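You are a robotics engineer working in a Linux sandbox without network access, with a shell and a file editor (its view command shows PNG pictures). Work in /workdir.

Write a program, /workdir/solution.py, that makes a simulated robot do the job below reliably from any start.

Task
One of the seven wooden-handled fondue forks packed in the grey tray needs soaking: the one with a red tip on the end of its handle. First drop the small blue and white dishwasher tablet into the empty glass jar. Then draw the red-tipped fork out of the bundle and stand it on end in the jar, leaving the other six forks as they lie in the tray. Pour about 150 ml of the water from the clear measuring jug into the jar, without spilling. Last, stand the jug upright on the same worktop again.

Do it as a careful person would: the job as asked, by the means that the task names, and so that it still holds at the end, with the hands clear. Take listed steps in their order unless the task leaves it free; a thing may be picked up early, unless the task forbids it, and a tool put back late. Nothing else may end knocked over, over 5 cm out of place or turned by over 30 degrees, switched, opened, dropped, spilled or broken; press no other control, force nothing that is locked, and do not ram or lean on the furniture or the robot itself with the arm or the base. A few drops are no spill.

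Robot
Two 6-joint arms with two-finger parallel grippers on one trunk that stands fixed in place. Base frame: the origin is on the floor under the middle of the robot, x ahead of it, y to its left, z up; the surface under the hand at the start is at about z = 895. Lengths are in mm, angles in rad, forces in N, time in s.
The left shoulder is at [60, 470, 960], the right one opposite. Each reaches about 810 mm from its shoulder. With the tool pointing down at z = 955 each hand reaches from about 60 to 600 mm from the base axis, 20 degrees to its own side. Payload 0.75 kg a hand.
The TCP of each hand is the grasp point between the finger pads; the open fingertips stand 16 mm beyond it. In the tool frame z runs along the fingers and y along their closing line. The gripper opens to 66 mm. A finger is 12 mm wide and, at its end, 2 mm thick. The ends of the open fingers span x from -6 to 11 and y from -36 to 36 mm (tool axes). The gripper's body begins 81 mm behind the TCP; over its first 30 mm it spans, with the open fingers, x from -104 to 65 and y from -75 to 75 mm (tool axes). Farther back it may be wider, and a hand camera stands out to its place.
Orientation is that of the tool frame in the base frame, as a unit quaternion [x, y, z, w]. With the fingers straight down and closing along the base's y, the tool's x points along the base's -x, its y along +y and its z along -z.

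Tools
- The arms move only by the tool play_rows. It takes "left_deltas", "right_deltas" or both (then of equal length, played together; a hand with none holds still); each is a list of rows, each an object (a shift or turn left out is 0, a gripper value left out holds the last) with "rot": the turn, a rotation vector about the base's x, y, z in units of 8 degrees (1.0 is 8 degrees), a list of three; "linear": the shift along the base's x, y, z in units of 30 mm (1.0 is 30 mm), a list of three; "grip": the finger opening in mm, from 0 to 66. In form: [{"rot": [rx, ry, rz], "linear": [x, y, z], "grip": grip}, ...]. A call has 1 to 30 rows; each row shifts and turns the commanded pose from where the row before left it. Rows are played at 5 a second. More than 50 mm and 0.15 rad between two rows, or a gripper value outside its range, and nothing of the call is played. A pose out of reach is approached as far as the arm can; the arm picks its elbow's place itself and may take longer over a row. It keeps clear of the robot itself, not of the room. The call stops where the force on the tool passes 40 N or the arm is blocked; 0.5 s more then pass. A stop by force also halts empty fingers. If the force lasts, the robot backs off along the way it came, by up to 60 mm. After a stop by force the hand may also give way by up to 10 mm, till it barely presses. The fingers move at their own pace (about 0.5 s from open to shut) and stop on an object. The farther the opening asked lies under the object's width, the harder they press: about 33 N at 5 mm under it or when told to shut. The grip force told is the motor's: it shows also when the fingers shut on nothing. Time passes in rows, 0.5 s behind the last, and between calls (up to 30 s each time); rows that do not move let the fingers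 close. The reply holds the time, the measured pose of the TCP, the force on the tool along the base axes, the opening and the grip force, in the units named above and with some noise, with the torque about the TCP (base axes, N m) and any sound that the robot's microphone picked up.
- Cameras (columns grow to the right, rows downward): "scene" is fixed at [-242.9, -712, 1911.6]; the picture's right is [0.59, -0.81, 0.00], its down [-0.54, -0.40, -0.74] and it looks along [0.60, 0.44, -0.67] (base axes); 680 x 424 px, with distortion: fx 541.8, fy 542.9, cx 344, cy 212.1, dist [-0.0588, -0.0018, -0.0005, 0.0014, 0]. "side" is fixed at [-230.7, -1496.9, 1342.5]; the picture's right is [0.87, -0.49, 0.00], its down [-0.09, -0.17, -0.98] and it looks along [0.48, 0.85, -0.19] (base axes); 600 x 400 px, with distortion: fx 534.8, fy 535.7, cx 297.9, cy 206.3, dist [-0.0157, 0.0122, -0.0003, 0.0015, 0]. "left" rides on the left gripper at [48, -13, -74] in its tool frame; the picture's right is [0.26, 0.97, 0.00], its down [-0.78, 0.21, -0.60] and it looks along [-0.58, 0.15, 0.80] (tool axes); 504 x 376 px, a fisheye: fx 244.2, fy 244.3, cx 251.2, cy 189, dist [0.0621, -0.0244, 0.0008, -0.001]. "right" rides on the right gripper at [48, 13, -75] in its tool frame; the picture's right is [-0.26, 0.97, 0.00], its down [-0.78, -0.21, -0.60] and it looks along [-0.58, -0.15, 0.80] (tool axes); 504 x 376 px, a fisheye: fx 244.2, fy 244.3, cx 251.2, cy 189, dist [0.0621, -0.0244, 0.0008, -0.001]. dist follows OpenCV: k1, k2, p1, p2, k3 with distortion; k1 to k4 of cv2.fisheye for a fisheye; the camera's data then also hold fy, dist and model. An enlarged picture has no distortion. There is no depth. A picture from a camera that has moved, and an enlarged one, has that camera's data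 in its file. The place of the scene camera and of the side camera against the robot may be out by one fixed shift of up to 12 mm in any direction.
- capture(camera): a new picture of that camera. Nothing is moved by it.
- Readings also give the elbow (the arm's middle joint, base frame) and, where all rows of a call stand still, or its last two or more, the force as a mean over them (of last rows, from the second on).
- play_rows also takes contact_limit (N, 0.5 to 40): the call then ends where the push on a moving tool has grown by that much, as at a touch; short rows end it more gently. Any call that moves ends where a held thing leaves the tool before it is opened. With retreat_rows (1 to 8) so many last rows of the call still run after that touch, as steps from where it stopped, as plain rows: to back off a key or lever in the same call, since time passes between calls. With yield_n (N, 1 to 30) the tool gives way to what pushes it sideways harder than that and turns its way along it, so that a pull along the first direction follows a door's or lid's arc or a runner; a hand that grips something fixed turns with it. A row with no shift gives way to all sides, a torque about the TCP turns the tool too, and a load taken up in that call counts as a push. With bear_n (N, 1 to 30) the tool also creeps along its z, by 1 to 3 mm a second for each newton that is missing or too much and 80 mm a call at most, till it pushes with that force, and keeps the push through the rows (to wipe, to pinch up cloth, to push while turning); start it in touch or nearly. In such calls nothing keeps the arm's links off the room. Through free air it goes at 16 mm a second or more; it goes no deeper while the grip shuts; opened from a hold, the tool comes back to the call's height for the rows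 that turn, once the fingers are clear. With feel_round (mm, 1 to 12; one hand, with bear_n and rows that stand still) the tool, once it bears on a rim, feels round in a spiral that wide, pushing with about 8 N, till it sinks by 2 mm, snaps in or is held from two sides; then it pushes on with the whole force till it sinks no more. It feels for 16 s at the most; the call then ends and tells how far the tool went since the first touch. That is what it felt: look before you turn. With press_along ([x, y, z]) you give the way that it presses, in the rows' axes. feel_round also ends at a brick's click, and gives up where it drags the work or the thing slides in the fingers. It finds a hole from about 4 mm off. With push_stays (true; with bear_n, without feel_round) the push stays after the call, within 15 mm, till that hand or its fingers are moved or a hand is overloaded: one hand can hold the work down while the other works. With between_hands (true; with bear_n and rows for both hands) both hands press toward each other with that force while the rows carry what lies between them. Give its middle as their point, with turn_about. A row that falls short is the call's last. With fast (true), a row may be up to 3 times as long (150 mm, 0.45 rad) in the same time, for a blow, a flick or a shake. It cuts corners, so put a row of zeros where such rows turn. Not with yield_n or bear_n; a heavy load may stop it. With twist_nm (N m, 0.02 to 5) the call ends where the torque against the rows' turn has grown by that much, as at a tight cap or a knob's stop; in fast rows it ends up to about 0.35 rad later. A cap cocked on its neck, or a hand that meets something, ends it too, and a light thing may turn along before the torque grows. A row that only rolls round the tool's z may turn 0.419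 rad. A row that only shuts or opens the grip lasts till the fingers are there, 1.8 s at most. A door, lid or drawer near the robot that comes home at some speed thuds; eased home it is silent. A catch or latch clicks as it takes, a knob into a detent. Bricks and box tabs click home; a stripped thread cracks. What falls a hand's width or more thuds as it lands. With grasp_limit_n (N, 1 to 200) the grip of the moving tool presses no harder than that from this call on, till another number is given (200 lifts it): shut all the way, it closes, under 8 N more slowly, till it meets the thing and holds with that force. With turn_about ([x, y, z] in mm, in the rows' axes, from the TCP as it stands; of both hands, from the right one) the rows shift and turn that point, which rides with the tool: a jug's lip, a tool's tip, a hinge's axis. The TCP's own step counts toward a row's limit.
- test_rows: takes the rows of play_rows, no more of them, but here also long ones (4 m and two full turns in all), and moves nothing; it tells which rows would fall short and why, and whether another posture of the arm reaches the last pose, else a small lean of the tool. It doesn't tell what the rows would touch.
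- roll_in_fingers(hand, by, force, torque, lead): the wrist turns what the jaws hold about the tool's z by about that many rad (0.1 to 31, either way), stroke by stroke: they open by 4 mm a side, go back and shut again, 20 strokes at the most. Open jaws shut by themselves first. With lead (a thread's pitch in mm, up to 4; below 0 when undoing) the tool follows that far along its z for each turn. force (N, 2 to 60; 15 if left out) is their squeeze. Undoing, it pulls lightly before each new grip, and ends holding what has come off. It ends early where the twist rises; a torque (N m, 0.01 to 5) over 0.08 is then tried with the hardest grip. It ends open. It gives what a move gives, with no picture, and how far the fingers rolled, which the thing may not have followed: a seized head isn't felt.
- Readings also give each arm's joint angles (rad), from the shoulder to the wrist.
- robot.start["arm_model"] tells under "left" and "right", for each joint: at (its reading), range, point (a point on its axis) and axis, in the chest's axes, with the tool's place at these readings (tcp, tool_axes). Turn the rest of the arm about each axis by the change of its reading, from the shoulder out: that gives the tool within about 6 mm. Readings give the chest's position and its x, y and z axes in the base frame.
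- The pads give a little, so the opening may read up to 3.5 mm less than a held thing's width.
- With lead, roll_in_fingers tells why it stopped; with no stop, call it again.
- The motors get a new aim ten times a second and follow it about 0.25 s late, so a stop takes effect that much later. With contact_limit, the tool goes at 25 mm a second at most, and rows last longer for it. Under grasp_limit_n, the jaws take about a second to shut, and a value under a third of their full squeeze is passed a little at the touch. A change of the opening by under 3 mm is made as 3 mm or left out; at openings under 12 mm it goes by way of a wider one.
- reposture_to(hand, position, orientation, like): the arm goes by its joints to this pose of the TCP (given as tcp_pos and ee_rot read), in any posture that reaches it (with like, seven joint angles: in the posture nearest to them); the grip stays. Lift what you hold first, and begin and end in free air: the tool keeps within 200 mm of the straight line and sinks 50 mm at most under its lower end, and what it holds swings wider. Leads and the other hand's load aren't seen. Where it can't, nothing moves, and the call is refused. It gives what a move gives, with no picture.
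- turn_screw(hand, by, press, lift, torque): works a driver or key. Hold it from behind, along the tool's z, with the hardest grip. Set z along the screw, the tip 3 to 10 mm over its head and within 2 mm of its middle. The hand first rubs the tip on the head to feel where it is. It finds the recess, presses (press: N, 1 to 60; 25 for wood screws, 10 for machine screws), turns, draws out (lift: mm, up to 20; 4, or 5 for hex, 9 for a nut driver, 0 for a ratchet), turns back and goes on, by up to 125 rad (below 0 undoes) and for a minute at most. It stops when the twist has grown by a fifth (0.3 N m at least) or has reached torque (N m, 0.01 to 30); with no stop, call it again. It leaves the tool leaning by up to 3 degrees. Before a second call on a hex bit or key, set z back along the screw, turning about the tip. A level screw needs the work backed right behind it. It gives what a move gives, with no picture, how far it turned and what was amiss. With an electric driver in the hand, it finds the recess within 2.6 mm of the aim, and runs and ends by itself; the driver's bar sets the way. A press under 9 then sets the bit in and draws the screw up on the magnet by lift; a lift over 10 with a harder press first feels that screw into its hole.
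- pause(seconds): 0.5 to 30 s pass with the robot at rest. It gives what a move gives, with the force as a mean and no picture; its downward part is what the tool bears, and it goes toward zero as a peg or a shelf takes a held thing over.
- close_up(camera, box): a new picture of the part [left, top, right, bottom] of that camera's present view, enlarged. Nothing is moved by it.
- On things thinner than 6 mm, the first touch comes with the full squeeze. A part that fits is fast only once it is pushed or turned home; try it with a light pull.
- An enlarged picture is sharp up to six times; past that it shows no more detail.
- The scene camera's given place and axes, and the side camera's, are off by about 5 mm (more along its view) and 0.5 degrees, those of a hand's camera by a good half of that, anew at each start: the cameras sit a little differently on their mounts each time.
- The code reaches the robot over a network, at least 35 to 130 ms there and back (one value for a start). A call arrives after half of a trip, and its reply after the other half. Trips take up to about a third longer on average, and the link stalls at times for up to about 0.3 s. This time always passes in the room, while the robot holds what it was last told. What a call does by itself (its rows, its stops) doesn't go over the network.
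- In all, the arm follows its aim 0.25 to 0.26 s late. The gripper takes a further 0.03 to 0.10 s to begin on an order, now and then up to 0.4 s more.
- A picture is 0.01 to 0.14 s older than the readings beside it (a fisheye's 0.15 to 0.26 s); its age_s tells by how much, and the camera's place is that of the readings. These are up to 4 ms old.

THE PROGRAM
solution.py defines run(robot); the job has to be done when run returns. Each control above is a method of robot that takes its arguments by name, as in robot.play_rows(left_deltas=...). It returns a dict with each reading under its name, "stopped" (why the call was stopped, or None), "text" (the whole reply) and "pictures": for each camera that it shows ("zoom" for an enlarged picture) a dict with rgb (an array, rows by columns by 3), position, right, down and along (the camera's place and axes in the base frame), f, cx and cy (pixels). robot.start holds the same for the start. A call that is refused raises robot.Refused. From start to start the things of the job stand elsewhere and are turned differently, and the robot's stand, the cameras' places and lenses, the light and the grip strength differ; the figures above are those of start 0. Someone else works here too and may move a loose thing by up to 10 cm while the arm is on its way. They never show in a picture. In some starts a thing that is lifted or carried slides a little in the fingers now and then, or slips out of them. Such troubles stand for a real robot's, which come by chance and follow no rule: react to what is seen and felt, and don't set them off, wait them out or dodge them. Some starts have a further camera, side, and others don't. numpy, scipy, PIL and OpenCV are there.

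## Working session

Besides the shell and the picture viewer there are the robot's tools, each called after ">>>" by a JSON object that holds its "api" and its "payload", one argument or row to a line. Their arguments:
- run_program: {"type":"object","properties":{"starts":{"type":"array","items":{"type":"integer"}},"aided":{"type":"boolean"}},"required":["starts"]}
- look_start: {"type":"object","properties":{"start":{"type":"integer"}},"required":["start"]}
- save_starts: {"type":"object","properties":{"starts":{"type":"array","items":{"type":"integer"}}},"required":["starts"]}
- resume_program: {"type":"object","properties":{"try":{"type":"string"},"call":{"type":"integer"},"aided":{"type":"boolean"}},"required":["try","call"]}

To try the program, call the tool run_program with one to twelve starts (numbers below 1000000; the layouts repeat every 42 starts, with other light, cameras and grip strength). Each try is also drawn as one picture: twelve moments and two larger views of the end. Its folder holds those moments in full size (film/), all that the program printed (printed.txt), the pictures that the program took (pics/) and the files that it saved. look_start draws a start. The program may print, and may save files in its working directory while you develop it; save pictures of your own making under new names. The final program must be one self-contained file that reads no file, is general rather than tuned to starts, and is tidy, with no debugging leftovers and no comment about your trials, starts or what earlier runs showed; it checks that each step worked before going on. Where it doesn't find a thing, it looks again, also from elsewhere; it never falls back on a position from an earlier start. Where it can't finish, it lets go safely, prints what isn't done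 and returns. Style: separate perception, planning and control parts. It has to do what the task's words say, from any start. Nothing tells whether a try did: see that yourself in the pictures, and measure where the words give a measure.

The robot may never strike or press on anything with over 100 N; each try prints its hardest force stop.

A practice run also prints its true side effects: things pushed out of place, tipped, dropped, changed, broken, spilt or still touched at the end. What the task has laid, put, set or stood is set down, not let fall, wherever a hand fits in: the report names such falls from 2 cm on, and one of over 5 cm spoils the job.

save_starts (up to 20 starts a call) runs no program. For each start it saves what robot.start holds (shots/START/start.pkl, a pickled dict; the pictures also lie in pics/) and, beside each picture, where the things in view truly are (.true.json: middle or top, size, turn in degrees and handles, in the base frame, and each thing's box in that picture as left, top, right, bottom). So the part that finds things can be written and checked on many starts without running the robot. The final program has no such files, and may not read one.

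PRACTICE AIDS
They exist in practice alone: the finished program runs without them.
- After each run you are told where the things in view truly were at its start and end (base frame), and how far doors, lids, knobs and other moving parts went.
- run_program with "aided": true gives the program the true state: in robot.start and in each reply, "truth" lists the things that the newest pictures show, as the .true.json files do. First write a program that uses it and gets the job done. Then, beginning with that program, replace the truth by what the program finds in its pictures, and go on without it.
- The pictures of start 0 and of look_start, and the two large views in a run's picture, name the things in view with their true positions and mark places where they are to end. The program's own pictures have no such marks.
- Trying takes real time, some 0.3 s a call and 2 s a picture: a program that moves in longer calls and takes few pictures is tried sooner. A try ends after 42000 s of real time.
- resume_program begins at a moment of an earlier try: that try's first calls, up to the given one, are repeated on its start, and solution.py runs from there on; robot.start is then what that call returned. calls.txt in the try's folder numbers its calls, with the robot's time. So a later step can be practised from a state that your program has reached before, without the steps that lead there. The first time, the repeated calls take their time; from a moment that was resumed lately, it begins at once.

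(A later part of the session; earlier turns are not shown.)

```bash
cd /workdir && cmp solution.py out/solution_056.py
sed -n 195,286p runs/058_start1348/calls.txt | tr '\n' ';'; echo; ls runs/058_start1348/pics | grep png | tail -50 | tr '\n' ' '
```

```text
195 362.5 s play_rows;196 363.6 s pause;197 363.7 s capture;198 370.2 s play_rows;199 385.8 s play_rows;200 386.9 s pause;201 387.1 s capture;202 387.2 s close_up;203 387.3 s close_up;204 388.4 s play_rows;205 389.5 s play_rows;206 391.3 s play_rows;207 393.2 s play_rows;208 394.4 s pause;209 394.5 s capture;210 394.6 s close_up;211 394.8 s close_up;212 396.7 s play_rows;213 398.8 s play_rows;214 399.8 s play_rows;215 400.9 s play_rows;216 402.1 s play_rows;217 404.4 s play_rows;218 407.1 s play_rows;219 408.2 s pause;220 409.4 s pause;221 410.4 s play_rows;222 414.6 s play_rows;223 418.7 s play_rows;224 421.0 s play_rows;225 421.1 s close_up;226 421.3 s close_up;227 421.5 s close_up;228 421.6 s close_up;229 421.8 s close_up;230 421.9 s close_up;231 426.0 s play_rows;232 427.1 s pause;233 427.3 s capture;234 429.9 s play_rows;235 431.0 s pause;236 431.1 s capture;237 434.4 s play_rows;238 435.6 s pause;239 435.7 s capture;240 439.3 s play_rows;241 440.4 s pause;242 440.5 s capture;243 445.0 s play_rows;244 449.0 s play_rows;245 453.1 s play_rows;246 454.3 s pause;247 454.4 s capture;248 457.0 s play_rows;249 458.2 s pause;250 458.3 s capture;251 461.7 s play_rows;252 462.8 s pause;253 462.9 s capture;254 466.5 s play_rows;255 467.6 s pause;256 467.8 s capture;257 474.3 s play_rows;258 488.7 s play_rows;259 489.9 s pause;260 490.0 s capture;261 494.4 s play_rows;262 495.6 s pause;263 495.7 s capture;264 499.6 s play_rows;265 500.7 s pause;266 500.9 s capture;267 504.0 s play_rows;268 505.1 s pause;269 505.2 s capture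;270 512.0 s play_rows;271 517.1 s play_rows;272 518.2 s pause;273 518.4 s capture;274 522.8 s play_rows;275 523.9 s pause;276 524.1 s capture;277 527.8 s play_rows;278 529.0 s pause;279 529.2 s capture;280 532.1 s play_rows;281 533.2 s pause;282 533.4 s capture;283 537.9 s play_rows;284 542.0 s play_rows;285 556.8 s pause;286 557.9 s pause;
161_right.png 162_zoom.png 163_zoom.png 170_left.png 171_zoom.png 173_right.png 174_zoom.png 193_right.png 196_zoom.png 197_zoom.png 198_zoom.png 199_zoom.png 200_zoom.png 201_zoom.png 205_right.png 208_right.png 211_right.png 214_right.png 220_left.png 223_left.png 226_left.png 230_left.png 235_left.png 236_zoom.png 237_zoom.png 243_left.png 244_zoom.png 245_zoom.png 260_zoom.png 261_zoom.png 262_zoom.png 263_zoom.png 264_zoom.png 265_zoom.png 268_right.png 272_right.png 275_right.png 278_right.png 284_left.png 287_left.png 290_left.png 293_left.png 298_right.png 301_right.png 304_right.png 307_right.png 312_left.png 315_left.png 318_left.png 321_left.png 
```

View /workdir/runs/058_start1348/film.png

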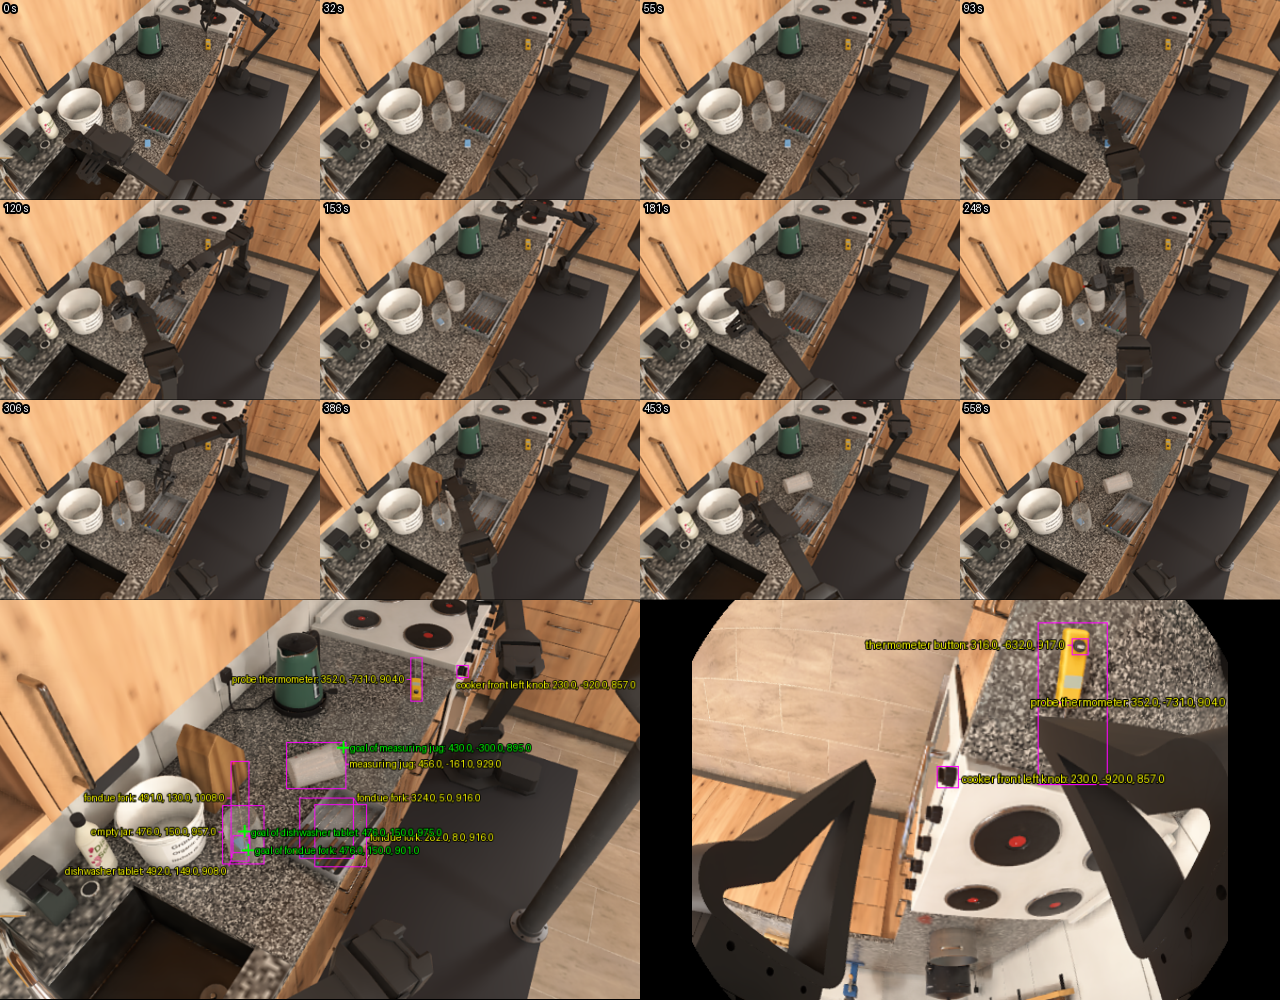

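```bash
cd /workdir && wc -l parts/*.py && cat parts/p_job.py | sed -n 1,330p
```

```text
   274 parts/a_geometry.py
    83 parts/b_outline.py
   212 parts/c_worktop.py
   454 parts/d_things.py
    65 parts/e_water.py
   189 parts/f_space.py
   402 parts/g_plans.py
    57 parts/h_posts.py
   184 parts/m_arm.py
   125 parts/n_eyes.py
   517 parts/p_job.py
  2562 total


# ======================================================================================
# Control: the job, step by step
# ======================================================================================

WANTED = 150.0  # ml to pour
JAR_SLACK, JUG_SLACK = 15.0, 25.0  # by how much less it may seem to be, as seen in the jar and as missed in the jug
ATTEMPTS = 8
MOVED = 12.0  # a thing farther than this from where it was seen has been moved
TIP_HOLD = 9.2  # fingers that stay wider than this have the jug's handle between their very tips


class Load:
    """What a hand holds: the tool in its frame, the opening that frees it, where it may be set down, and its shape."""

    def __init__(self, arm, grasp, opening, place, body):
        self.arm, self.opening, self.place, self.body = arm, opening, place, body
        self.grasp = self.first_grasp = grasp

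    @property
    def pose(self):
        return self.arm.pose @ inverse(self.grasp)


def need(value, trouble):
    if value is None:
        raise Trouble(trouble)
    return value


class Job:
    def __init__(self, robot):
        self.arms = [Arm(robot, side) for side in ("right", "left")]
        self.eyes = Eyes(robot, self.arms)
        self.scene = None
        self.tablet_dropped = False
        self.stood = None  # how the fork was last known to stand in the jar
        self.home = None  # where the jug stood before it was first lifted
        self.restagings = self.pours = 0  # how often it was set elsewhere, and how often poured from
        self.doubted = []  # where a glance has missed the jug; if a whole look finds it there again, that holds
        self.full = self.water = None  # ml in the jug, before any pouring and now
        self.levels = []  # the water levels seen since the last pouring
        self.last_looks = []  # pictures from near by of how the last step ended
        self.chosen = None  # the arm and the grasp of the present attempt

    @property
    def load(self):
        return next((arm.load for arm in self.arms if arm.load), None)

    # ---- moving

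    @staticmethod
    def go(arm, route, speed, turn_speed, grip=None):
        """Follow a free way. The joints' friction can pass for a push, so after one stop it goes on slowly."""
        trouble = f"the {arm.side} arm finds no free way"
        try:
            arm.follow(need(route(), trouble), speed, turn_speed, grip)
        except Stopped:
            print("Going on slowly")  #DBG
            arm.follow(need(route(), trouble), speed / 3, turn_speed / 3, grip)

    def travel(self, arm, goal, opening, grip=None):
        """Go to joint angles or a pose."""
        q, space = goal if goal.ndim == 1 else arm.kinematics.solve(goal), self.scene.space(arm, opening, arm.held)
        if np.isnan(q).any() or space.clearance(arm.q[None])[0] < -5:
            raise Trouble(f"the {arm.side} arm cannot set out")
        self.go(arm, lambda: space.joint_route(arm.q, q), *((120, 0.45) if arm.load else (180, 0.55)), grip)

    def park(self, arm):
        q = Eyes.posture(arm, *Eyes.PARK)
        if np.abs(q - arm.q).max() > 0.1:
            self.travel(arm, q, arm.opening)
        if arm.opening < 60:
            arm.grip(66)

    def park_both(self):
        for arm in self.arms:
            self.park(arm)

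    def carry_jug(self, goal):
        load = self.load
        self.go(load.arm, lambda: carrying_route(self.scene, load.arm, load.grasp, load.pose, goal), 80, 0.35)

    def pick_up(self, load, least, most):
        """Shut the fingers and lift; the opening has to stay between least and most."""
        arm, start = load.arm, load.arm.pose
        if not least < arm.grip(0) < most:
            print("      missed", arm.opening)  #DBG
            self.back_off(arm, load.opening, start)
            raise Trouble("the fingers missed their hold")
        arm.load, arm.holding = load, True
        seq = [arm.opening]  #DBG
        for height, speed in ((22, 30), (LIFT, 60)):
            arm.straight(shifted(start, height * Z), speed)
            seq.append(arm.opening); height > 30 and print("      opening", seq)  #DBG
            if not least < arm.opening < most:
                print("      opening", seq)  #DBG
                self.lower(start @ inverse(load.grasp))
                raise Trouble("the hold did not bear")

    def let_go(self, opening):
        arm = self.load.arm
        arm.load, arm.holding = None, False
        arm.grip(opening)

    def back_off(self, arm, opening, T):
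        """Open the fingers and draw them out from round a thing, by way of the pose in which they lie free of it."""
        arm.grip(opening)
        arm.settle(T, 3, 3)
        arm.straight(withdrawn(T, 30), speed=40)
        arm.settle(withdrawn(T, 65), 8)

    def lower(self, place):
        """Bring the load down on a place under it, let go and back off."""
        load, arm = self.load, self.load.arm
        arm.creep(place @ load.grasp, -Z, 7, 8)
        print("   put down", place[:2, 3].round(), round(load.pose[2, 3] - place[2, 3], 1))  #DBG
        self.let_go(load.opening)
        slid = np.clip(arm.pose[2, 3] - (place @ load.first_grasp)[2, 3], 0, 25 * (load.body is JUG_BALLS))
        self.back_off(arm, load.opening, shifted(arm.pose, -slid * Z))

    def bring_jug_back(self, exactly):
        """Carry the jug to over a free place near its own; returns that place."""
        scene, load = self.scene, self.load
        for load.grasp in (load.grasp, load.first_grasp):
            place = plan_setting_down(scene, load.arm, load.grasp, load.opening, load.place, exactly)
            if place is not None:
                scene.jug = place
                self.carry_jug(shifted(place, LIFT * Z))
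                return place
        raise Trouble("there is no room for the jug")

    def put_down(self, exactly=False):
        """Set what is held on its place, or the jug near it, and back off."""
        load, arm, place = self.load, self.load.arm, self.load.place
        self.park(self.scene.other(arm))
        if arm.burdened:
            place, grasp = self.bring_jug_back(exactly), self.jug_in_fingers(arm)
            if grasp is not None and askew(grasp, load.grasp) > 15 * DEG:
                load.grasp = grasp
                place = self.bring_jug_back(exactly)
        else:
            self.travel(arm, shifted(place, LIFT * Z) @ load.grasp, arm.opening)
        near = shifted(place, 35 * Z) @ load.grasp
        arm.straight(near)
        arm.settle(near, 3, 2)
        self.lower(place)

    def draw_out(self, arm):
        """Bring a hand into free air: empty fingers first back out from round things, then the hand rises."""
        for backing, steps in ((True, 0 if arm.load else 4), (False, 6)):
            space = self.scene.space(arm, arm.opening, arm.held, without=["other arm"], low=backing)
            for _ in range(steps):
                out = withdrawn(arm.pose, 30) if backing else shifted(arm.pose, 30 * Z)
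                q = arm.kinematics.solve(out)
                room, room_then = space.clearance(np.array([arm.q, q]))
                if room > 8 or room_then < room - 10 or ease(arm.kinematics, q) < 0.05:
                    break
                arm.straight(out, speed=40)

    def clear_hands(self):
        """From wherever a step broke off: draw the hands out, put down what is held, and park."""
        for arm in self.arms:
            arm.holding = False
            arm.wait(0.5)
            if arm.load and arm.opening < arm.EMPTY:
                self.let_go(arm.opening)
            self.draw_out(arm)
        if self.load:
            self.put_down()
        self.park_both()

    def recover(self):
        for _ in range(2):
            try:
                return self.clear_hands()
            except Trouble as mishap:
                print(f"While clearing the hands: {mishap}.")
        return self.clear_hands()

    # ---- looking

    def take_in(self, cameras):
        """Make the scene anew from pictures of the whole worktop; tells what is not to be seen, if anything."""
        covers = [Cover(camera) for camera in cameras]
        jar, jug = find_vessels(cameras, covers, (self.scene.jar, self.scene.jug) if self.scene else ())
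        if jar is None:
            return "the jar or the jug"
        in_jar = tablet_in(jar, cameras)
        tablet = None if self.tablet_dropped else find_tablet(cameras, jar, 0.6 if in_jar is None else 0.8)
        fork = find_fork(cameras)
        stood = standing_fork(jar, cameras, fork, self.stood)
        self.stood = self.stood if stood is None else stood
        scene = self.scene = Scene(self.arms, *covered_cells(covers, Room.CELL), tablet, fork, jar, jug)
        scene.tablet_in_jar, scene.fork_in_jar = in_jar, stood
        self.tablet_dropped = self.tablet_dropped or (tablet is None and in_jar is not None)
        self.levels += jug_levels(jug, cameras)
        self.water = jug_volume(np.median(self.levels)) if self.levels else self.water
        print("   found", [None if T is None else T[:2, 3].round().tolist() for T in (scene.tablet, scene.fork, jar, jug)], round(yaw_of(jug) / DEG), "in jar", scene.tablet_in_jar is not None, scene.fork_in_jar is not None, "water", self.water and round(self.water))  #DBG
        missing = {"the tablet": tablet is None and not self.tablet_dropped, "the water": self.water is None,
                   "the red-tipped fork": scene.fork is None and scene.fork_in_jar is None}
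        return next((name for name, lost in missing.items() if lost), None)

    def tour(self, places):
        """The pictures that both hands take from those of some places that are free."""
        cameras = []
        for arm in self.arms:
            for place in places:
                q = Eyes.posture(arm, *place)
                if self.scene is None:
                    arm.follow([q])
                elif self.scene.space(arm, 66).clearance(q[None])[0] > 25:
                    self.travel(arm, q, 66)
                cameras += self.eyes.from_hand(arm)
            if self.scene is None:
                arm.follow([Eyes.posture(arm, *place) for place in (Eyes.SURVEY[0], Eyes.PARK)])
            self.park(arm)
        return cameras

    def look_over(self):
        """Find all things, from above and with both hands; where one is missing, from further places too."""
        cameras = self.eyes.survey() if self.scene is None else self.eyes.whole_worktop() + self.tour(Eyes.SURVEY)
        cameras, self.last_looks = cameras + self.last_looks, []
        missing = self.take_in(cameras) and self.take_in(cameras + self.tour(Eyes.FURTHER))
        if missing:
            raise Trouble(f"{missing} is nowhere to be seen")

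    def post(self, worker, poses, sights, across=None):
        """Bring the free hand to where it can watch the worker at the jar; returns its arm."""
        q = need(plan_post(self.scene, worker, poses, sights, across), "the jar cannot be watched from anywhere")
        self.travel(self.scene.other(worker), q, 66)
        return self.scene.other(worker)

    def look_at_jar(self, watcher):
        """Find the jar anew; tells how far it is from where it was thought to be."""
        scene, last = self.scene, self.scene.jar
        centre = apply(last, 65 * Z)
        cameras = self.eyes.from_hand(watcher, centre, 100) + self.eyes.from_above(centre, 190)
        scene.jar = need(refind_vessel(jar_outline, last, scene.jug, cameras), "the jar is not to be seen")
        return apart(scene.jar, last)

    # ---- the tablet

    def take_tablet(self):
        tablet = self.scene.tablet
        arm, grasp, width = need(plan_tablet(self.scene), "the tablet is out of reach")
        self.chosen = arm, grasp
        self.travel(arm, shifted(tablet @ grasp, 90 * Z), width + 16, grip=width + 16)
        arm.straight(backed(tablet @ grasp, 60))
        for back in (24, 0):
            cameras = self.eyes.from_hand(arm, tablet[:3, 3], 50)
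            tablet = refind_tablet(tablet, cameras)
            if tablet is None:
                self.last_looks = cameras[:1]
                raise Moved("tablet")
            G = backed(tablet @ grasp, back)
            arm.creep(G, G[:3, 2], 12)
        self.pick_up(Load(arm, grasp, width + 16, tablet, TABLET_BALLS), width - 5, width + 5)

    def drop_tablet(self):
        self.take_tablet()
        scene, arm = self.scene, self.load.arm
        for _ in range(ATTEMPTS):
            self.park(scene.other(arm))
            R = need(plan_drop(scene, arm), "the jar is out of reach")
            poses = drop_poses(scene.jar, R)
            self.travel(arm, poses[0], arm.opening)
            watcher = self.post(arm, poses, poses[:, :3, 3])
            if self.look_at_jar(watcher) > MOVED:
                continue
            over, inside = drop_poses(scene.jar, R)
            arm.creep(inside, -Z, 20, 3)
            if self.look_at_jar(watcher) < 8:
                self.let_go(arm.opening + 9)
                arm.straight(over)
                self.last_looks = self.eyes.from_hand(watcher, apply(scene.jar, 30 * Z), 70)[-1:]
                return
            arm.straight(over)
        raise Trouble("the jar does not stay in its place")

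    # ---- the fork

    def take_fork(self, holds):
        fork = self.scene.fork
        arm, grasp = self.chosen = need(plan_fork(self.scene, holds), "the fork is out of reach")
        self.travel(arm, fork_poses(fork, grasp)[0], FORK_OPENING, grip=FORK_OPENING)
        for stage in ("over", "down", "shut"):
            cameras = self.eyes.from_hand(arm, apply(fork, 40 * Z), 60)
            seen = refind_fork(fork, cameras)
            allowed = MOVED if stage == "over" else 5
            if seen is None or apart(seen, fork) > allowed or seen[:3, 2] @ fork[:3, 2] < 0.98:
                self.last_looks = cameras[:1]
                raise Moved("fork")
            print("   fork", stage, arm.side, round(np.arccos(grasp[2, 2]) / DEG), (difference(arm.pose, seen @ grasp)[:3] @ seen[:3, :3]).round(1), round(apart(seen, fork), 1)) if stage == "shut" else None  #DBG
            fork = seen
            _, over, G = fork_poses(fork, grasp)
            if stage == "over":
                arm.straight(shifted(over, 14 * Z), speed=40)
                arm.creep(over, -Z, 7, 1.2)
            elif stage == "down" and arm.creep(G, -Z, 5, 1.5) > 4.5:
                raise Trouble("the fingers do not get between the forks")
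        self.pick_up(Load(arm, grasp, FORK_OPENING, fork, FORK_BALLS), 5, 13)

    def look_at_fork(self, watcher):
        """Find how the fork lies in the fingers now."""
        arm, fork = self.load.arm, self.load.pose
        cameras = self.eyes.from_hand(arm, apply(fork, 45 * Z), 60, trim=False)
        cameras += self.eyes.from_hand(watcher, apply(fork, 60 * Z), 80)
        seen = need(held_fork(fork, cameras), "the red tip is not to be seen in the fingers")
        print("   held", (apply(inverse(fork) @ seen, [[0, 0, 0], [0, 0, FORK_LENGTH]]) - [[0, 0, 0], [0, 0, FORK_LENGTH]]).round(1).tolist())  #DBG
        self.load.grasp = inverse(seen) @ arm.pose

    def stand_fork(self):
        scene = self.scene
        holds = footholds(scene)
        self.take_fork(holds)
        arm, load = self.load.arm, self.load
        for _ in range(ATTEMPTS):
            self.park(scene.other(arm))
            score, poses = plan_standing(scene, arm, load.grasp, holds)
            if not np.isfinite(score):
                raise Trouble("the fork cannot be brought over the jar")
            last, forks = scene.jar, poses[:4] @ inverse(load.grasp)
            self.travel(arm, poses[0], 10)
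            sights = np.concatenate([apply(fork, np.outer([0, 50, 100], Z)) for fork in forks[[0, 3]]])
            watcher = self.post(arm, poses, sights, np.arctan2(poses[0][1, 2], poses[0][0, 2]))
            self.look_at_fork(watcher)
            if self.look_at_jar(watcher) > MOVED:
                continue
```

```bash
cd /workdir && export OMP_NUM_THREADS=1 && R=runs/058_start1348/pics; python3 dev/mont.py out/p1348.png 3 1.0 $R/235_left.png $R/236_zoom.png $R/237_zoom.png $R/243_left.png $R/244_zoom.png $R/245_zoom.png; sed -n 330,520p parts/p_job.py
```

```text
                continue
            forks = scene.jar @ inverse(last) @ forks
            entry, mouth, middle = forks[:3] @ load.grasp
            arm.settle(entry, 2.5)
            arm.straight(mouth, speed=40)
            arm.straight(middle, speed=40)
            arm.settle(middle, 3, 2)
            self.look_at_fork(watcher)
            if in_mouth(scene.jar, load.pose):
                break
            arm.straight(mouth, speed=40)
            arm.straight(shifted(entry, 20 * Z), speed=40)
        else:
            raise Trouble("the fork does not get into the jar")
        down = forks[3] @ load.grasp
        arm.straight(shifted(down, 12 * Z), speed=30)
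        arm.creep(down, -Z, 6, 2.5)
        print("   down", difference(arm.pose, down)[:3].round(1), "prongs", (apply(load.pose, FORK_LENGTH * Z) - scene.jar[:3, 3]).round(1))  #DBG
        self.let_go(FORK_OPENING)
        scene.fork_in_jar = self.stood = inverse(scene.jar) @ down @ inverse(load.grasp)
        arm.grip(44)
        arm.straight(backed(down, 45), speed=40)
        self.park(arm)
        self.last_looks = self.eyes.from_hand(watcher)

    # ---- the jug

    @staticmethod
    def seat_handle(arm):
        """Shut the fingers on the handle; if only their tips have it, ease them and reach in farther."""
        for _ in range(2):
            if not TIP_HOLD < arm.grip(0) < 13:
                return
            print("      reach in", arm.opening)  #DBG
            arm.grip(19)
            way = unit(arm.pose[:3, 2] * [1, 1, 0])
            arm.creep(shifted(arm.pose, 7 * way), way, 7, 2)

    def take_jug(self, arm, grasp, opening, place):
        scene, self.chosen = self.scene, (arm, grasp)
        G, centre = scene.jug @ grasp, apply(scene.jug, [-25, 0, 70])
        self.travel(arm, withdrawn(G, 65), opening, grip=opening)
        for back, goal in ((65, 30), (30, 0)):
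            cameras = self.eyes.from_hand(arm, centre, 100, trim=False) + self.eyes.from_above(centre, 170)
            seen = refind_vessel(jug_body_outline, scene.jug, scene.jar, cameras)
            if (seen is None or apart(seen, scene.jug) > MOVED) and all(apart(scene.jug, T) > 5 for T in self.doubted):
                self.doubted.append(scene.jug)
                scene.jug = scene.jug if seen is None else with_handle(seen, cameras)
                arm.straight(withdrawn(G, 65), speed=40)
                raise Moved("jug")
            arm.creep(withdrawn(G, goal), unit((withdrawn(G, goal) - withdrawn(G, back))[:3, 3]), 12, 2)
        if by_handle(grasp):
            self.seat_handle(arm)
        load = Load(arm, grasp, opening, scene.jug, JUG_BALLS)
        self.pick_up(load, *((5.5, 13) if by_handle(grasp) else (1.6, 9)))
        load.grasp = sagged(grasp)
        self.look_at_jug(arm)
        if by_handle(grasp) and askew(load.grasp, grasp) > 18 * DEG:
            raise Trouble("the jug hangs askew in the fingers")
        load.place = place

    def jug_in_fingers(self, watcher):
        """The grasp in which the jug is now seen to be held; or None."""
        load, centre = self.load, apply(self.load.pose, [-20, 0, 70])
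        cameras = self.eyes.from_hand(watcher, centre, 105, trim=watcher is not load.arm)[-1:]
        seen = held_jug(load.pose, load.arm.pose, cameras + self.eyes.from_above(centre, 130))
        return None if seen is None else inverse(seen) @ load.arm.pose

    def look_at_jug(self, watcher):
        grasp = self.jug_in_fingers(watcher)
        self.load.grasp = self.load.grasp if grasp is None else grasp

    def tip(self, jar, direction, tilt, turn_speed):
        """Turn the jug about its lip to a tilt."""
        arm, now = self.load.arm, np.arccos(self.load.pose[2, 2])
        tilts = np.linspace(now, tilt, int(abs(tilt - now) / 0.05) + 2)[1:]
        poses = [pouring_pose(jar, direction, t) @ self.load.grasp for t in tilts]
        arm.follow(arm.joints_along(poses), 150, turn_speed)

    def dip(self, direction, watcher):
        """Dip briskly to the tilt at which the jug keeps just what is to stay in it; again if too little arrives."""
        load, jar, beyond, centre = self.load, self.scene.jar, 2 * DEG, apply(self.scene.jar, 25 * Z)
        for _ in range(2):
            end, self.water = brim_tilt(self.full - WANTED) + beyond, self.full - WANTED
            self.tip(jar, direction, end, 0.3)
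            load.arm.wait(2)
            print("   read tilt %.1f of %.1f" % (np.arccos(load.pose[2, 2]) / DEG, end / DEG), "lip", (apply(load.pose, JUG_LIP) - apply(self.scene.jar, JAR_HEIGHT * Z)).round(1))  #DBG
            self.tip(jar, direction, end - 14 * DEG, 0.5)
            load.arm.wait(1.5)
            poured = jar_volume(jar, self.eyes.from_hand(watcher, centre, 60)[1:] + self.eyes.from_above(centre, 70))
            print("   in the jar", poured and round(poured))  #DBG
            if poured is None or abs(poured - WANTED) > 60:
                return
            self.water, beyond = self.full - poured, end - brim_tilt(self.full - poured)
            if poured > WANTED - JAR_SLACK:
                return

    def pour(self, direction):
        """Bring the lip over the jar, with the free hand watching, till the water is near it; then pour."""
        jar, load, arm = self.scene.jar, self.load, self.load.arm
        ready = brim_tilt(self.water) - 8 * DEG
        self.carry_jug(pouring_pose(jar, direction, 0))
        jugs = np.array([pouring_pose(jar, direction, tilt * DEG) for tilt in (0, 30, 55, 70, 88)])
        sights = apply(jugs[2], [(48, 0, 140), (-48, 0, 140), (43, 0, 0), (-43, 0, 0), (45, 0, 70), (-45, 0, 70)])
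        watcher = self.post(arm, jugs @ load.grasp, sights, direction)
        try:
            for tilt in (0, 30 * DEG, ready - 8 * DEG, ready):
                if tilt:
                    self.tip(jar, direction, tilt, 0.3)
                if tilt in (0, ready) and self.look_at_jar(watcher) > MOVED:
                    raise Moved("jar")
                jar, grasp = self.scene.jar, self.jug_in_fingers(watcher)
                if grasp is None or askew(grasp, load.first_grasp) > 22 * DEG:
                    raise Trouble("the jug does not lie in the fingers as it should")
                load.grasp = grasp
                arm.settle(pouring_pose(jar, direction, tilt) @ grasp, 2.5)
            if np.linalg.norm(apply(load.pose, JUG_LIP) - apply(pouring_pose(jar, direction, ready), JUG_LIP)) > 9:
                raise Trouble("the jug's lip does not come over the jar")
            print("   water %.0f ready %.1f [%d]" % (self.water, ready / DEG, len(self.eyes.robot.log)))  #DBG
            self.full, self.levels, self.pours = self.full or self.water, [], self.pours + 1
            self.dip(direction, watcher)
        finally:
            self.tip(jar, direction, 0, 0.4)
            self.look_at_jug(watcher)

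    def fill_jar(self):
        """Pour, or else first set the jug where its handle can be taken from the side."""
        scene = self.scene
        self.home = scene.jug if self.home is None else self.home
        restaging, pour = plan_jug(scene, self.restagings)
        if restaging:
            print("   restage", restaging[0].side, restaging[1][:3, 3].round(), restaging[3][:2, 3].round(), round(yaw_of(restaging[3]) / DEG))  #DBG
            self.take_jug(*restaging)
            self.restagings += 1
        elif pour:
            print("   pour", pour.arm.side, pour.grasp[:3, 3].round(), round(pour.direction / DEG), round(pour.worth, 1))  #DBG
            self.take_jug(pour.arm, pour.grasp, HANDLE_OPENING, self.home)
            self.pour(pour.direction)
        else:
            raise Trouble("the jug is out of reach")
        self.put_down(exactly=bool(restaging))

    # ---- the whole

    def still_to_do(self):
        """The steps whose outcome has not been seen, in their order, each with its words."""
        poured = self.pours > 1 or (self.pours and self.full - self.water > WANTED - JUG_SLACK)
        steps = [(self.tablet_dropped, self.drop_tablet, "dropping the tablet into the jar"),
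                 (self.scene and self.scene.fork_in_jar is not None, self.stand_fork, "standing the fork in the jar"),
                 (poured, self.fill_jar, "pouring the water")]
        return [(step, words) for done, step, words in steps if not done]

    def carry_out(self):
        """After each step, and after each mishap, look at everything and go on from what is seen."""
        tried, failures = Counter(), defaultdict(list)
        self.look_over()
        while self.still_to_do():
            step, words = self.still_to_do()[0]
            tried[words] += 1
            if tried[words] > ATTEMPTS:
                raise Trouble(f"{words} did not succeed")
            print("==", step.__name__, "[%d]" % len(self.eyes.robot.log))  #DBG
            self.scene.failures, self.chosen = failures[words], None
            try:
                step()
                self.park_both()
            except Trouble as mishap:
                print(f"While {words}: {mishap}.")
                print("   at [%d]" % len(self.eyes.robot.log))  #DBG
                if self.chosen and (tried[words] > 1 or not isinstance(mishap, Moved)):
                    failures[words].append(self.chosen)
                self.recover()
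            self.look_over()


def run(robot):
    job = Job(robot)
    try:
        job.carry_out()
        print(f"Done: the tablet and the fork are in the jar, with about {job.full - job.water:.0f} ml of water.")
    except Exception as trouble:  # whatever went wrong, the hands are to be cleared
        undone = [words for _, words in job.still_to_do()]
        print(f"Given up: {trouble}. Not done: {'; '.join(undone) or 'the last check'}.")
        try:
            if job.scene:
                job.recover()
        except (Trouble, robot.Refused) as trouble:
            print(f"The hands could not be cleared either: {trouble}.")
```

View /workdir/out/p1348.png

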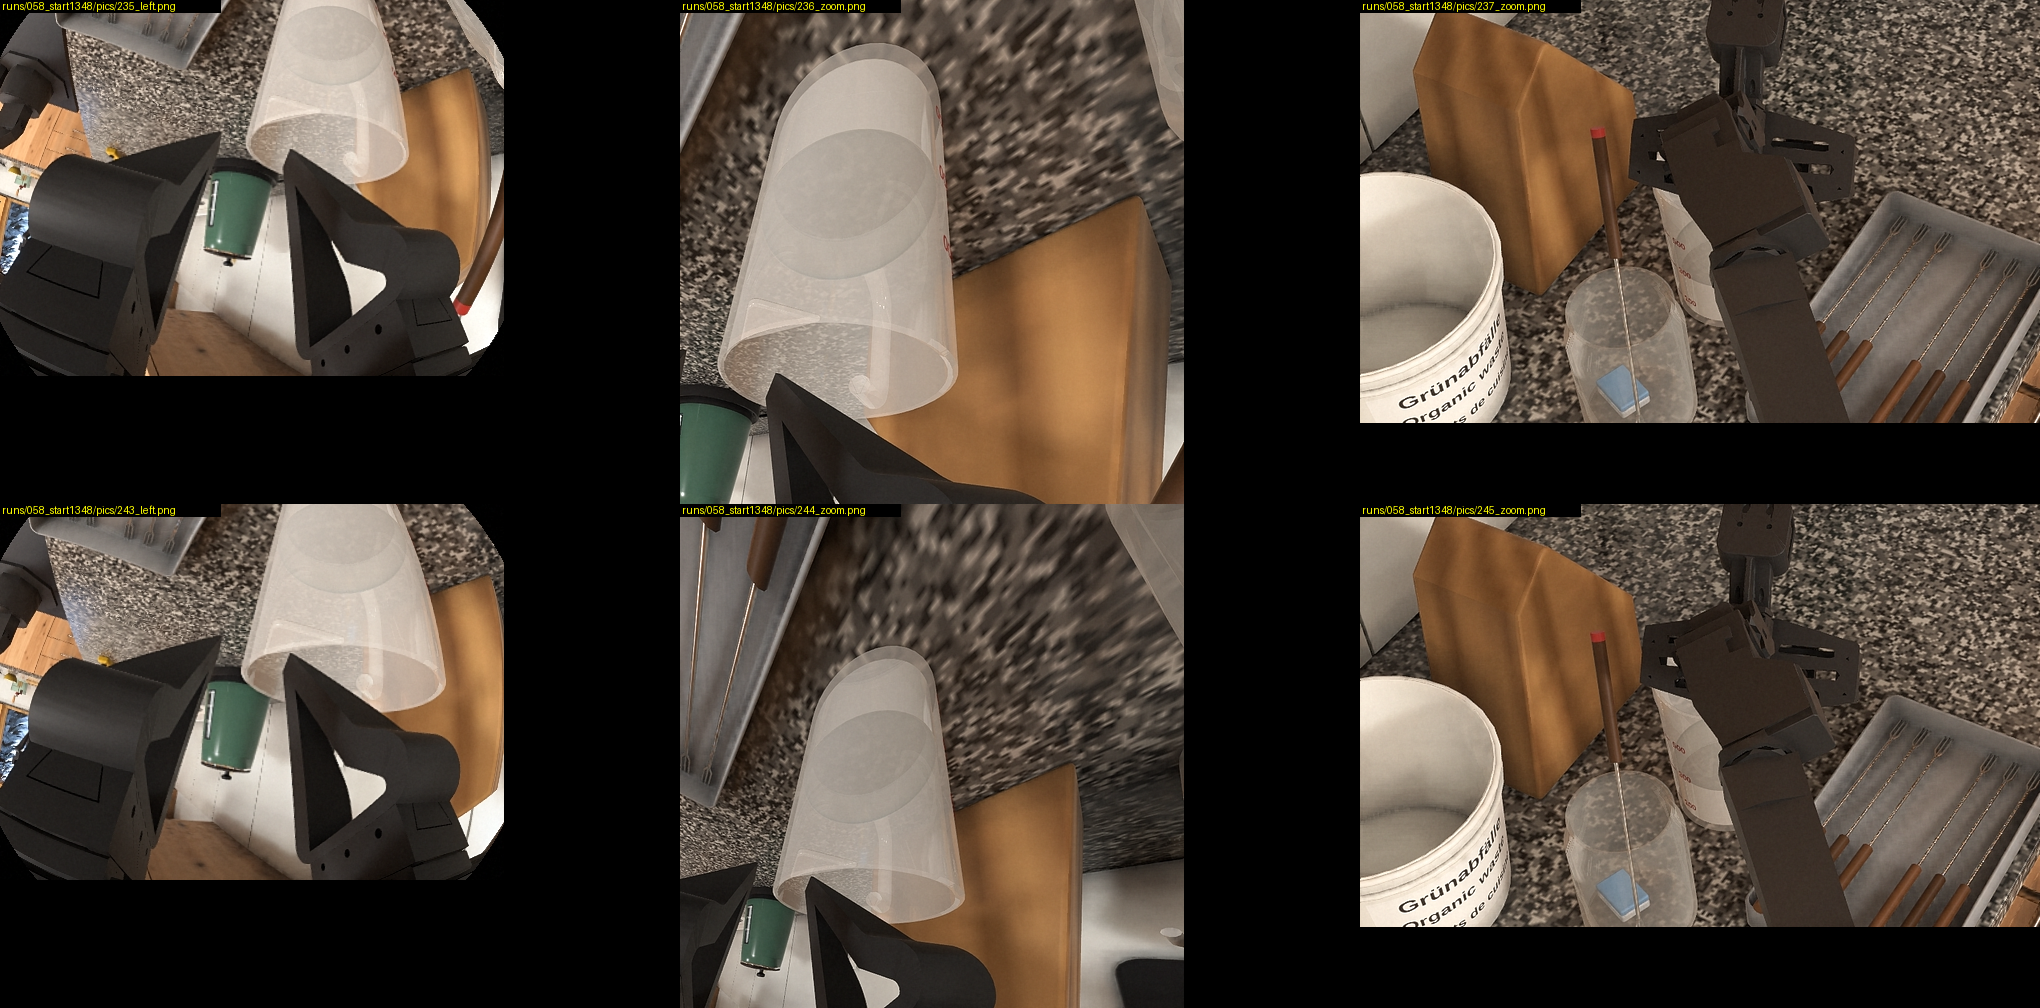

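```bash
cd /workdir && sed -n 150,402p parts/g_plans.py
```

```text
            for roll in np.arange(0, 360, 15) * DEG:
                tools = forks @ pose(rotation(roll * Z)) @ grasp
                poses.append([*tools, backed(tools[-1], 45)])
                handicaps.append(handicap + tilt)
    scores = merit(scene.space(arm, FORK_OPENING, without=["other arm", "fork"]), np.array(poses)) - handicaps
    return scores.max(), poses[np.argmax(scores)]


def plan_fork(scene, holds):
    """The arm and its grasp; steep fingers fit best between the forks."""
    choices = []
    for arm in scene.arms:
        for angle, handicap in ((45, 3.0), (55, 1.5), (65, 0.3), (75, 0.0), (85, 0.0), (95, 0.1)):
            grasp = fork_grasp(scene.fork, angle * DEG)
            poses = fork_poses(scene.fork, grasp)
            lifted = shifted(poses[-1], LIFT * Z)
            score = min(merit(scene.space(arm, None, without=["other arm"], low=True), poses, 0, 15),
                        merit(scene.space(arm, FORK_OPENING, without=["other arm"]), lifted[None]))
            if np.isfinite(score):
                score += plan_standing(scene, arm, grasp, holds)[0]
                choices.append((score - handicap - scene.against(arm, grasp), arm, grasp))
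    return best(choices)


def handle_grasp(bearing, pitch):
    """The tool in the jug's frame, with the straight part of the handle well between the fingers."""
    R = tool_facing(bearing, np.pi / 2 - pitch)
    return shifted(pinch(R, [-87, 0, 78]), 16 * R[:, 2])


def handle_grasps(angles):
    return np.array([handle_grasp(side * bearing, pitch)
                     for side in (-1, 1) for bearing, pitch in np.array(angles) * DEG])


def withdrawn(T, distance):
    """The tool on its way out of a grasp of the jug; flat fingers first leave the handle's loop on a level."""
    along, T = T[..., :3, 2], T.copy()
    first = np.where(along[..., 2:] > -0.72, unit(along * [1, 1, 0]), along)
    T[..., :3, 3] -= min(distance, 30) * first + max(distance - 30, 0) * along
    return T


def rim_grasps():
    """The tool in the jug's frame, one finger inside the wall and one outside, clear of spout and handle."""
    grasps = []
    for place in np.array([40, 65, 90, 115, 140, -40, -65, -90, -115, -140]) * DEG:
        for side in (-1, 1):
            for lean in np.array([20, 40]) * DEG:
                R = tool_facing(place + side * np.pi / 2, lean)
                grasps.append(shifted(pinch(R, 46 * heading(place) + (JUG_HEIGHT - 10) * Z), 14 * R[:, 2]))
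    return np.array(grasps)


def by_handle(grasp):
    return grasp[0, 3] < -60


def firmness(grasp):
    """The handle from the side is the best hold, and on the rim steep fingers are."""
    return 0.3 - 4 * max(grasp[0, 2] - 0.17, 0) if by_handle(grasp) else -2 * (1 + grasp[2, 2])


def sagged(grasp):
    """A grasp of the jug once its weight has turned it in the pads."""
    return turned(grasp, -5 * DEG * unit(np.cross(grasp[:3, 3], Z)), grasp[:3, 3])


def pouring_pose(jar, direction, tilt):
    """The jug with its lip over the jar, its spout pointing in a direction, at a tilt."""
    short, over = [np.interp(tilt / DEG, POURING_ARC[:, 0], POURING_ARC[:, k]) for k in (1, 2)]
    R = rotation(direction * Z) @ rotation(tilt * Y)
    return pose(R, jar[:3, 3] + (JAR_HEIGHT + over) * Z - short * heading(direction) - R @ JUG_LIP)


POUR_DIRECTIONS = np.arange(0, 360, 15) * DEG


def pouring_merits(scene, arm, grasp):
    """The merit of pouring in each of the directions with the jug held in a grasp."""
    tilts = np.array([0, 20, 40, 55, 70, 80, 90]) * DEG
    poses = np.array([[pouring_pose(scene.jar, direction, tilt) for tilt in tilts]
                      for direction in POUR_DIRECTIONS]) @ grasp
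    held = placed(inverse(grasp), JUG_BALLS)
    return np.minimum(merit(scene.space(arm, 10, held, without=["other arm", "jug", "jar"]), poses, 10),
                      merit(scene.space(arm, 10, without=["other arm", "jug"]), poses, 15))


def taking_merits(scene, arm, jugs, grasps, opening, least=4.0):
    """The merit of each grasp of the jug at each of some poses, from the approach to the lift."""
    G = jugs[:, None] @ grasps
    poses = np.stack([withdrawn(G, 65), withdrawn(G, 30), G, pose(p=LIFT * Z) @ G], 2)
    return merit(scene.space(arm, opening, without=["other arm", "jug"], low=True), poses, least, 20)


def free_places(scene, near, within):
    """Places on the bare worktop, well off its edge, where the jug can stand and be turned."""
    places = near + grid([-within] * 2, [within + 1] * 2, 30)
    places = places[np.all((places > WORK_AREA[0] + 35) & (places < WORK_AREA[1] - 35), 1)]
    tall = scene.room.distance(on_top(places, 70))
    return places[(scene.room.bare_around(places) > 60) & (tall > 85) & (places[:, 0] > scene.room.front + 90)
                  & (np.linalg.norm(places - scene.jar[:2, 3], axis=1) > 135)]


def carrying_route(scene, arm, grasp, start, goal):
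    """Joint angles that carry the jug from one pose to an upright one, righting it on the way; or None."""
    space = scene.space(arm, 10, placed(inverse(grasp), JUG_BALLS), without=["jug"])
    space.heavy = True
    lean = Rotation.from_matrix(rotation(-yaw_of(start) * Z) @ start[:3, :3]).as_rotvec()
    axis, tilt = unit(lean + 1e-9), min(np.linalg.norm(lean), 15 * DEG)

    def joints(states):
        T = np.tile(np.eye(4), (len(states), 1, 1))
        T[:, :3, :3] = Kinematics.about(2, states[:, 3]) @ Rotation.from_rotvec(states[:, 4:] * axis).as_matrix()
        T[:, :3, 3] = states[:, :3]
        return arm.kinematics.solve(T @ grasp)

    def rising(state, height):
        """The states from one straight up to a height, as far as there is room."""
        states = state + np.outer(np.arange(0, max(TOP + height - state[2], 1), 8), [0, 0, 1, 0, 0])
        room = space.clearance(joints(states))
        return states[np.cumprod(room >= min(room[0], 25)) > 0]

    turn = wrap(yaw_of(goal) - yaw_of(start))
    for way, height in product((turn, turn - 2 * np.pi * np.sign(turn)), (CRUISING_HEIGHT, 0)):
        up = rising(np.r_[start[:3, 3], yaw_of(start), tilt], height)
        down = rising(np.r_[goal[:3, 3], yaw_of(start) + way, 0], height)[::-1]
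        a, b = up[-1], down[0]
        low, high = np.minimum(a, b) - [220, 120, 0, 0.8, 0], np.maximum(a, b) + [60, 120, 150, 0.8, 0]
        path = space.route(a, b, low, high, np.array([1, 1, 1, 130, 200]), joints)
        if path is not None:
            return np.vstack([joints(up), path, joints(down)])
    return None


def find_pourers(scene):
    """(merit for each direction, arm, grasp) of all handle grasps with which the jar can be filled, the best first."""
    pourers = [(pouring_merits(scene, arm, grasp) - 0.5 * abs(grasp[0, 2]), arm, grasp)
               for arm in scene.arms for grasp in handle_grasps(POURING_HOLDS)]
    return sorted((pourer for pourer in pourers if pourer[0].max() > 0.4), key=lambda pourer: -pourer[0].max())


Pour = namedtuple("Pour", "worth arm grasp jug direction")
Restaging = namedtuple("Restaging", "arm grasp opening place")


def joint_worth(taking, pouring):
    """Of two merits that both are needed, the lesser counts twice."""
    return taking + pouring + np.minimum(taking, pouring)


def plan_pour(scene, pourers, least):
    """How to take the jug as it stands and pour with it; None if nothing has the least merit."""
    pours = []
    for pouring, arm, grasp in pourers:
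        taking = taking_merits(scene, arm, scene.jug[None], grasp[None], HANDLE_OPENING)[0, 0]
        if taking > least and pouring.max() > 0.8 * least:
            worth = joint_worth(taking, pouring.max()) - scene.against(arm, grasp)
            pours.append(Pour(worth, arm, grasp, scene.jug, POUR_DIRECTIONS[np.argmax(pouring)]))
    for pour in sorted(pours, key=lambda pour: -pour.worth)[:6]:
        lifted, ready = shifted(scene.jug, LIFT * Z), pouring_pose(scene.jar, pour.direction, 0)
        if carrying_route(scene, pour.arm, pour.grasp, lifted, ready) is not None:
            return pour
    return None


def plan_restaging(scene, pourers, least):
    """How to set the jug where pouring has more than the least worth, or else nearer to the pouring hand; or None."""
    here = scene.jug[:2, 3]
    jugs = np.array([standing(*place, yaw)
                     for place in free_places(scene, here, 300) for yaw in np.arange(0, 360, 20) * DEG])
    if not (len(jugs) and pourers):
        return None
    top = [pourer for arm in scene.arms for pourer in [pourer for pourer in pourers if pourer[1] is arm][:8]]
    worth = np.max([joint_worth(taking_merits(scene, arm, jugs, grasp[None], HANDLE_OPENING)[:, 0], pouring.max())
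                    for pouring, arm, grasp in top], 0)
    nearer = -np.linalg.norm(jugs[:, :2, 3] - pourers[0][1].kinematics.shoulder[:2], axis=1) / 100
    shift = np.linalg.norm(jugs[:, :2, 3] - here, axis=1)
    turn = np.abs(wrap(np.arctan2(jugs[:, 1, 0], jugs[:, 0, 0]) - yaw_of(scene.jug)))
    useful = (worth >= least) & ((shift > 20) | (turn > 15 * DEG))
    jugs, worth = jugs[useful], np.where(np.isfinite(worth), worth - shift / 600 - 0.1 * turn, nearer)[useful]
    choices = []
    for arm in scene.arms:
        for grasps, opening in ((handle_grasps(CARRYING_HOLDS), HANDLE_OPENING), (rim_grasps(), RIM_OPENING)):
            taking = taking_merits(scene, arm, scene.jug[None], grasps, opening)[0]
            for k in np.argsort(-taking)[:min(np.isfinite(taking).sum(), 10)]:
                scores = np.minimum(taking_merits(scene, arm, jugs, grasps[k][None], opening)[:, 0], taking[k])
                scores += worth + firmness(grasps[k]) - scene.against(arm, grasps[k])
                choices += [(scores[j], Restaging(arm, grasps[k], opening, jugs[j]))
                            for j in np.argsort(-scores)[:2] if np.isfinite(scores[j])]
    for _, plan in sorted(choices, key=lambda choice: -choice[0])[:10]:
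        start, goal = shifted(scene.jug, LIFT * Z), shifted(plan.place, LIFT * Z)
        if carrying_route(scene, plan.arm, plan.grasp, start, goal) is not None:
            return plan
    return None


def plan_jug(scene, restagings=0):
    """How the jug is set elsewhere, if that is called for, and how it then pours; either may be None."""
    pourers = find_pourers(scene)
    pour = plan_pour(scene, pourers, 1 / (1 + restagings))
    if pour:
        return None, pour
    pour = plan_pour(scene, pourers, 0.0)
    restaging = plan_restaging(scene, pourers, pour.worth + 0.6 if pour else -np.inf)
    if not restaging:
        return None, pour
    later = copy.copy(scene)
    later.jug = restaging.place
    return restaging, plan_pour(later, pourers, 0.0)


def plan_setting_down(scene, arm, grasp, opening, place, exactly):
    """Where the held jug is set down: near a place, or exactly on it if that is wished and will do; or None."""
    spots = [T[:2, 3] for T in (place, scene.jug)
             if scene.room.bare_around(T[None, :2, 3])[0] > 40 and apart(T, scene.jar) > 110]
    spots += list(free_places(scene, place[:2, 3], 420))
    jugs = np.array([standing(*xy, yaw_of(place) + turn)
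                     for xy in spots for turn in np.arange(0, 360, 20) * DEG]).reshape(-1, 4, 4)
    changes = np.array([apart(jug, place) / 80 + 0.15 * abs(wrap(yaw_of(jug) - yaw_of(place))) for jug in jugs])
    changes += 2 * (jugs[:, 0, 3] > scene.room.front + 375)  # not in among the things at the back
    scores = 2 * taking_merits(scene, arm, jugs, grasp[None], opening, 0)[:, 0] - changes
    scores += 5 * exactly * (changes < 1e-6)
    for k in np.argsort(-scores)[:min(np.isfinite(scores).sum(), 20)]:
        if carrying_route(scene, arm, grasp, arm.pose @ inverse(grasp), shifted(jugs[k], LIFT * Z)) is not None:
            return jugs[k]
    return None


def pouring_prospect(scene, direction):
    """How well the water can be poured once the fork stands in the jar and leans in a direction."""
    later = copy.copy(scene)
    later.fork_in_jar = leaning_fork(direction, 24 * DEG)
    restaging, pour = plan_jug(later)
    detour = 0.9 - firmness(restaging.grasp) if restaging else 0
    if pour:
        return pour.worth - detour - 0.3 * wrap(direction - pour.direction) ** 2
    return max((pourer[0].max() for pourer in find_pourers(later)), default=-3) * 2 - (2 + detour if restaging else 7)


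def footholds(scene):
    """(handicap, place on the jar's floor) for the prongs: off the tablet, the fork leaning out of the jug's way."""
    tablet, holds = scene.tablet_in_jar, []
    for direction in np.arange(0, 360, 30) * DEG:
        prospect, choices = pouring_prospect(scene, direction), []
        for radius in (12, 18, 24, 30):
            foot = (JAR_FLOOR + 3) * Z - radius * heading(direction)
            gap = 6 if radius > 20 else 0
            if tablet is not None:
                gap = min(np.linalg.norm((foot - tablet)[:2]) - TABLET_SIZE[0] / 2 - 6, 6)
            choices.append((radius / 60 + 0.1 * (6 - max(gap, -2)) - prospect, foot + (gap < 2) * TABLET_SIZE[2] * Z))
        holds.append(min(choices, key=lambda hold: hold[0]))
    return holds
```

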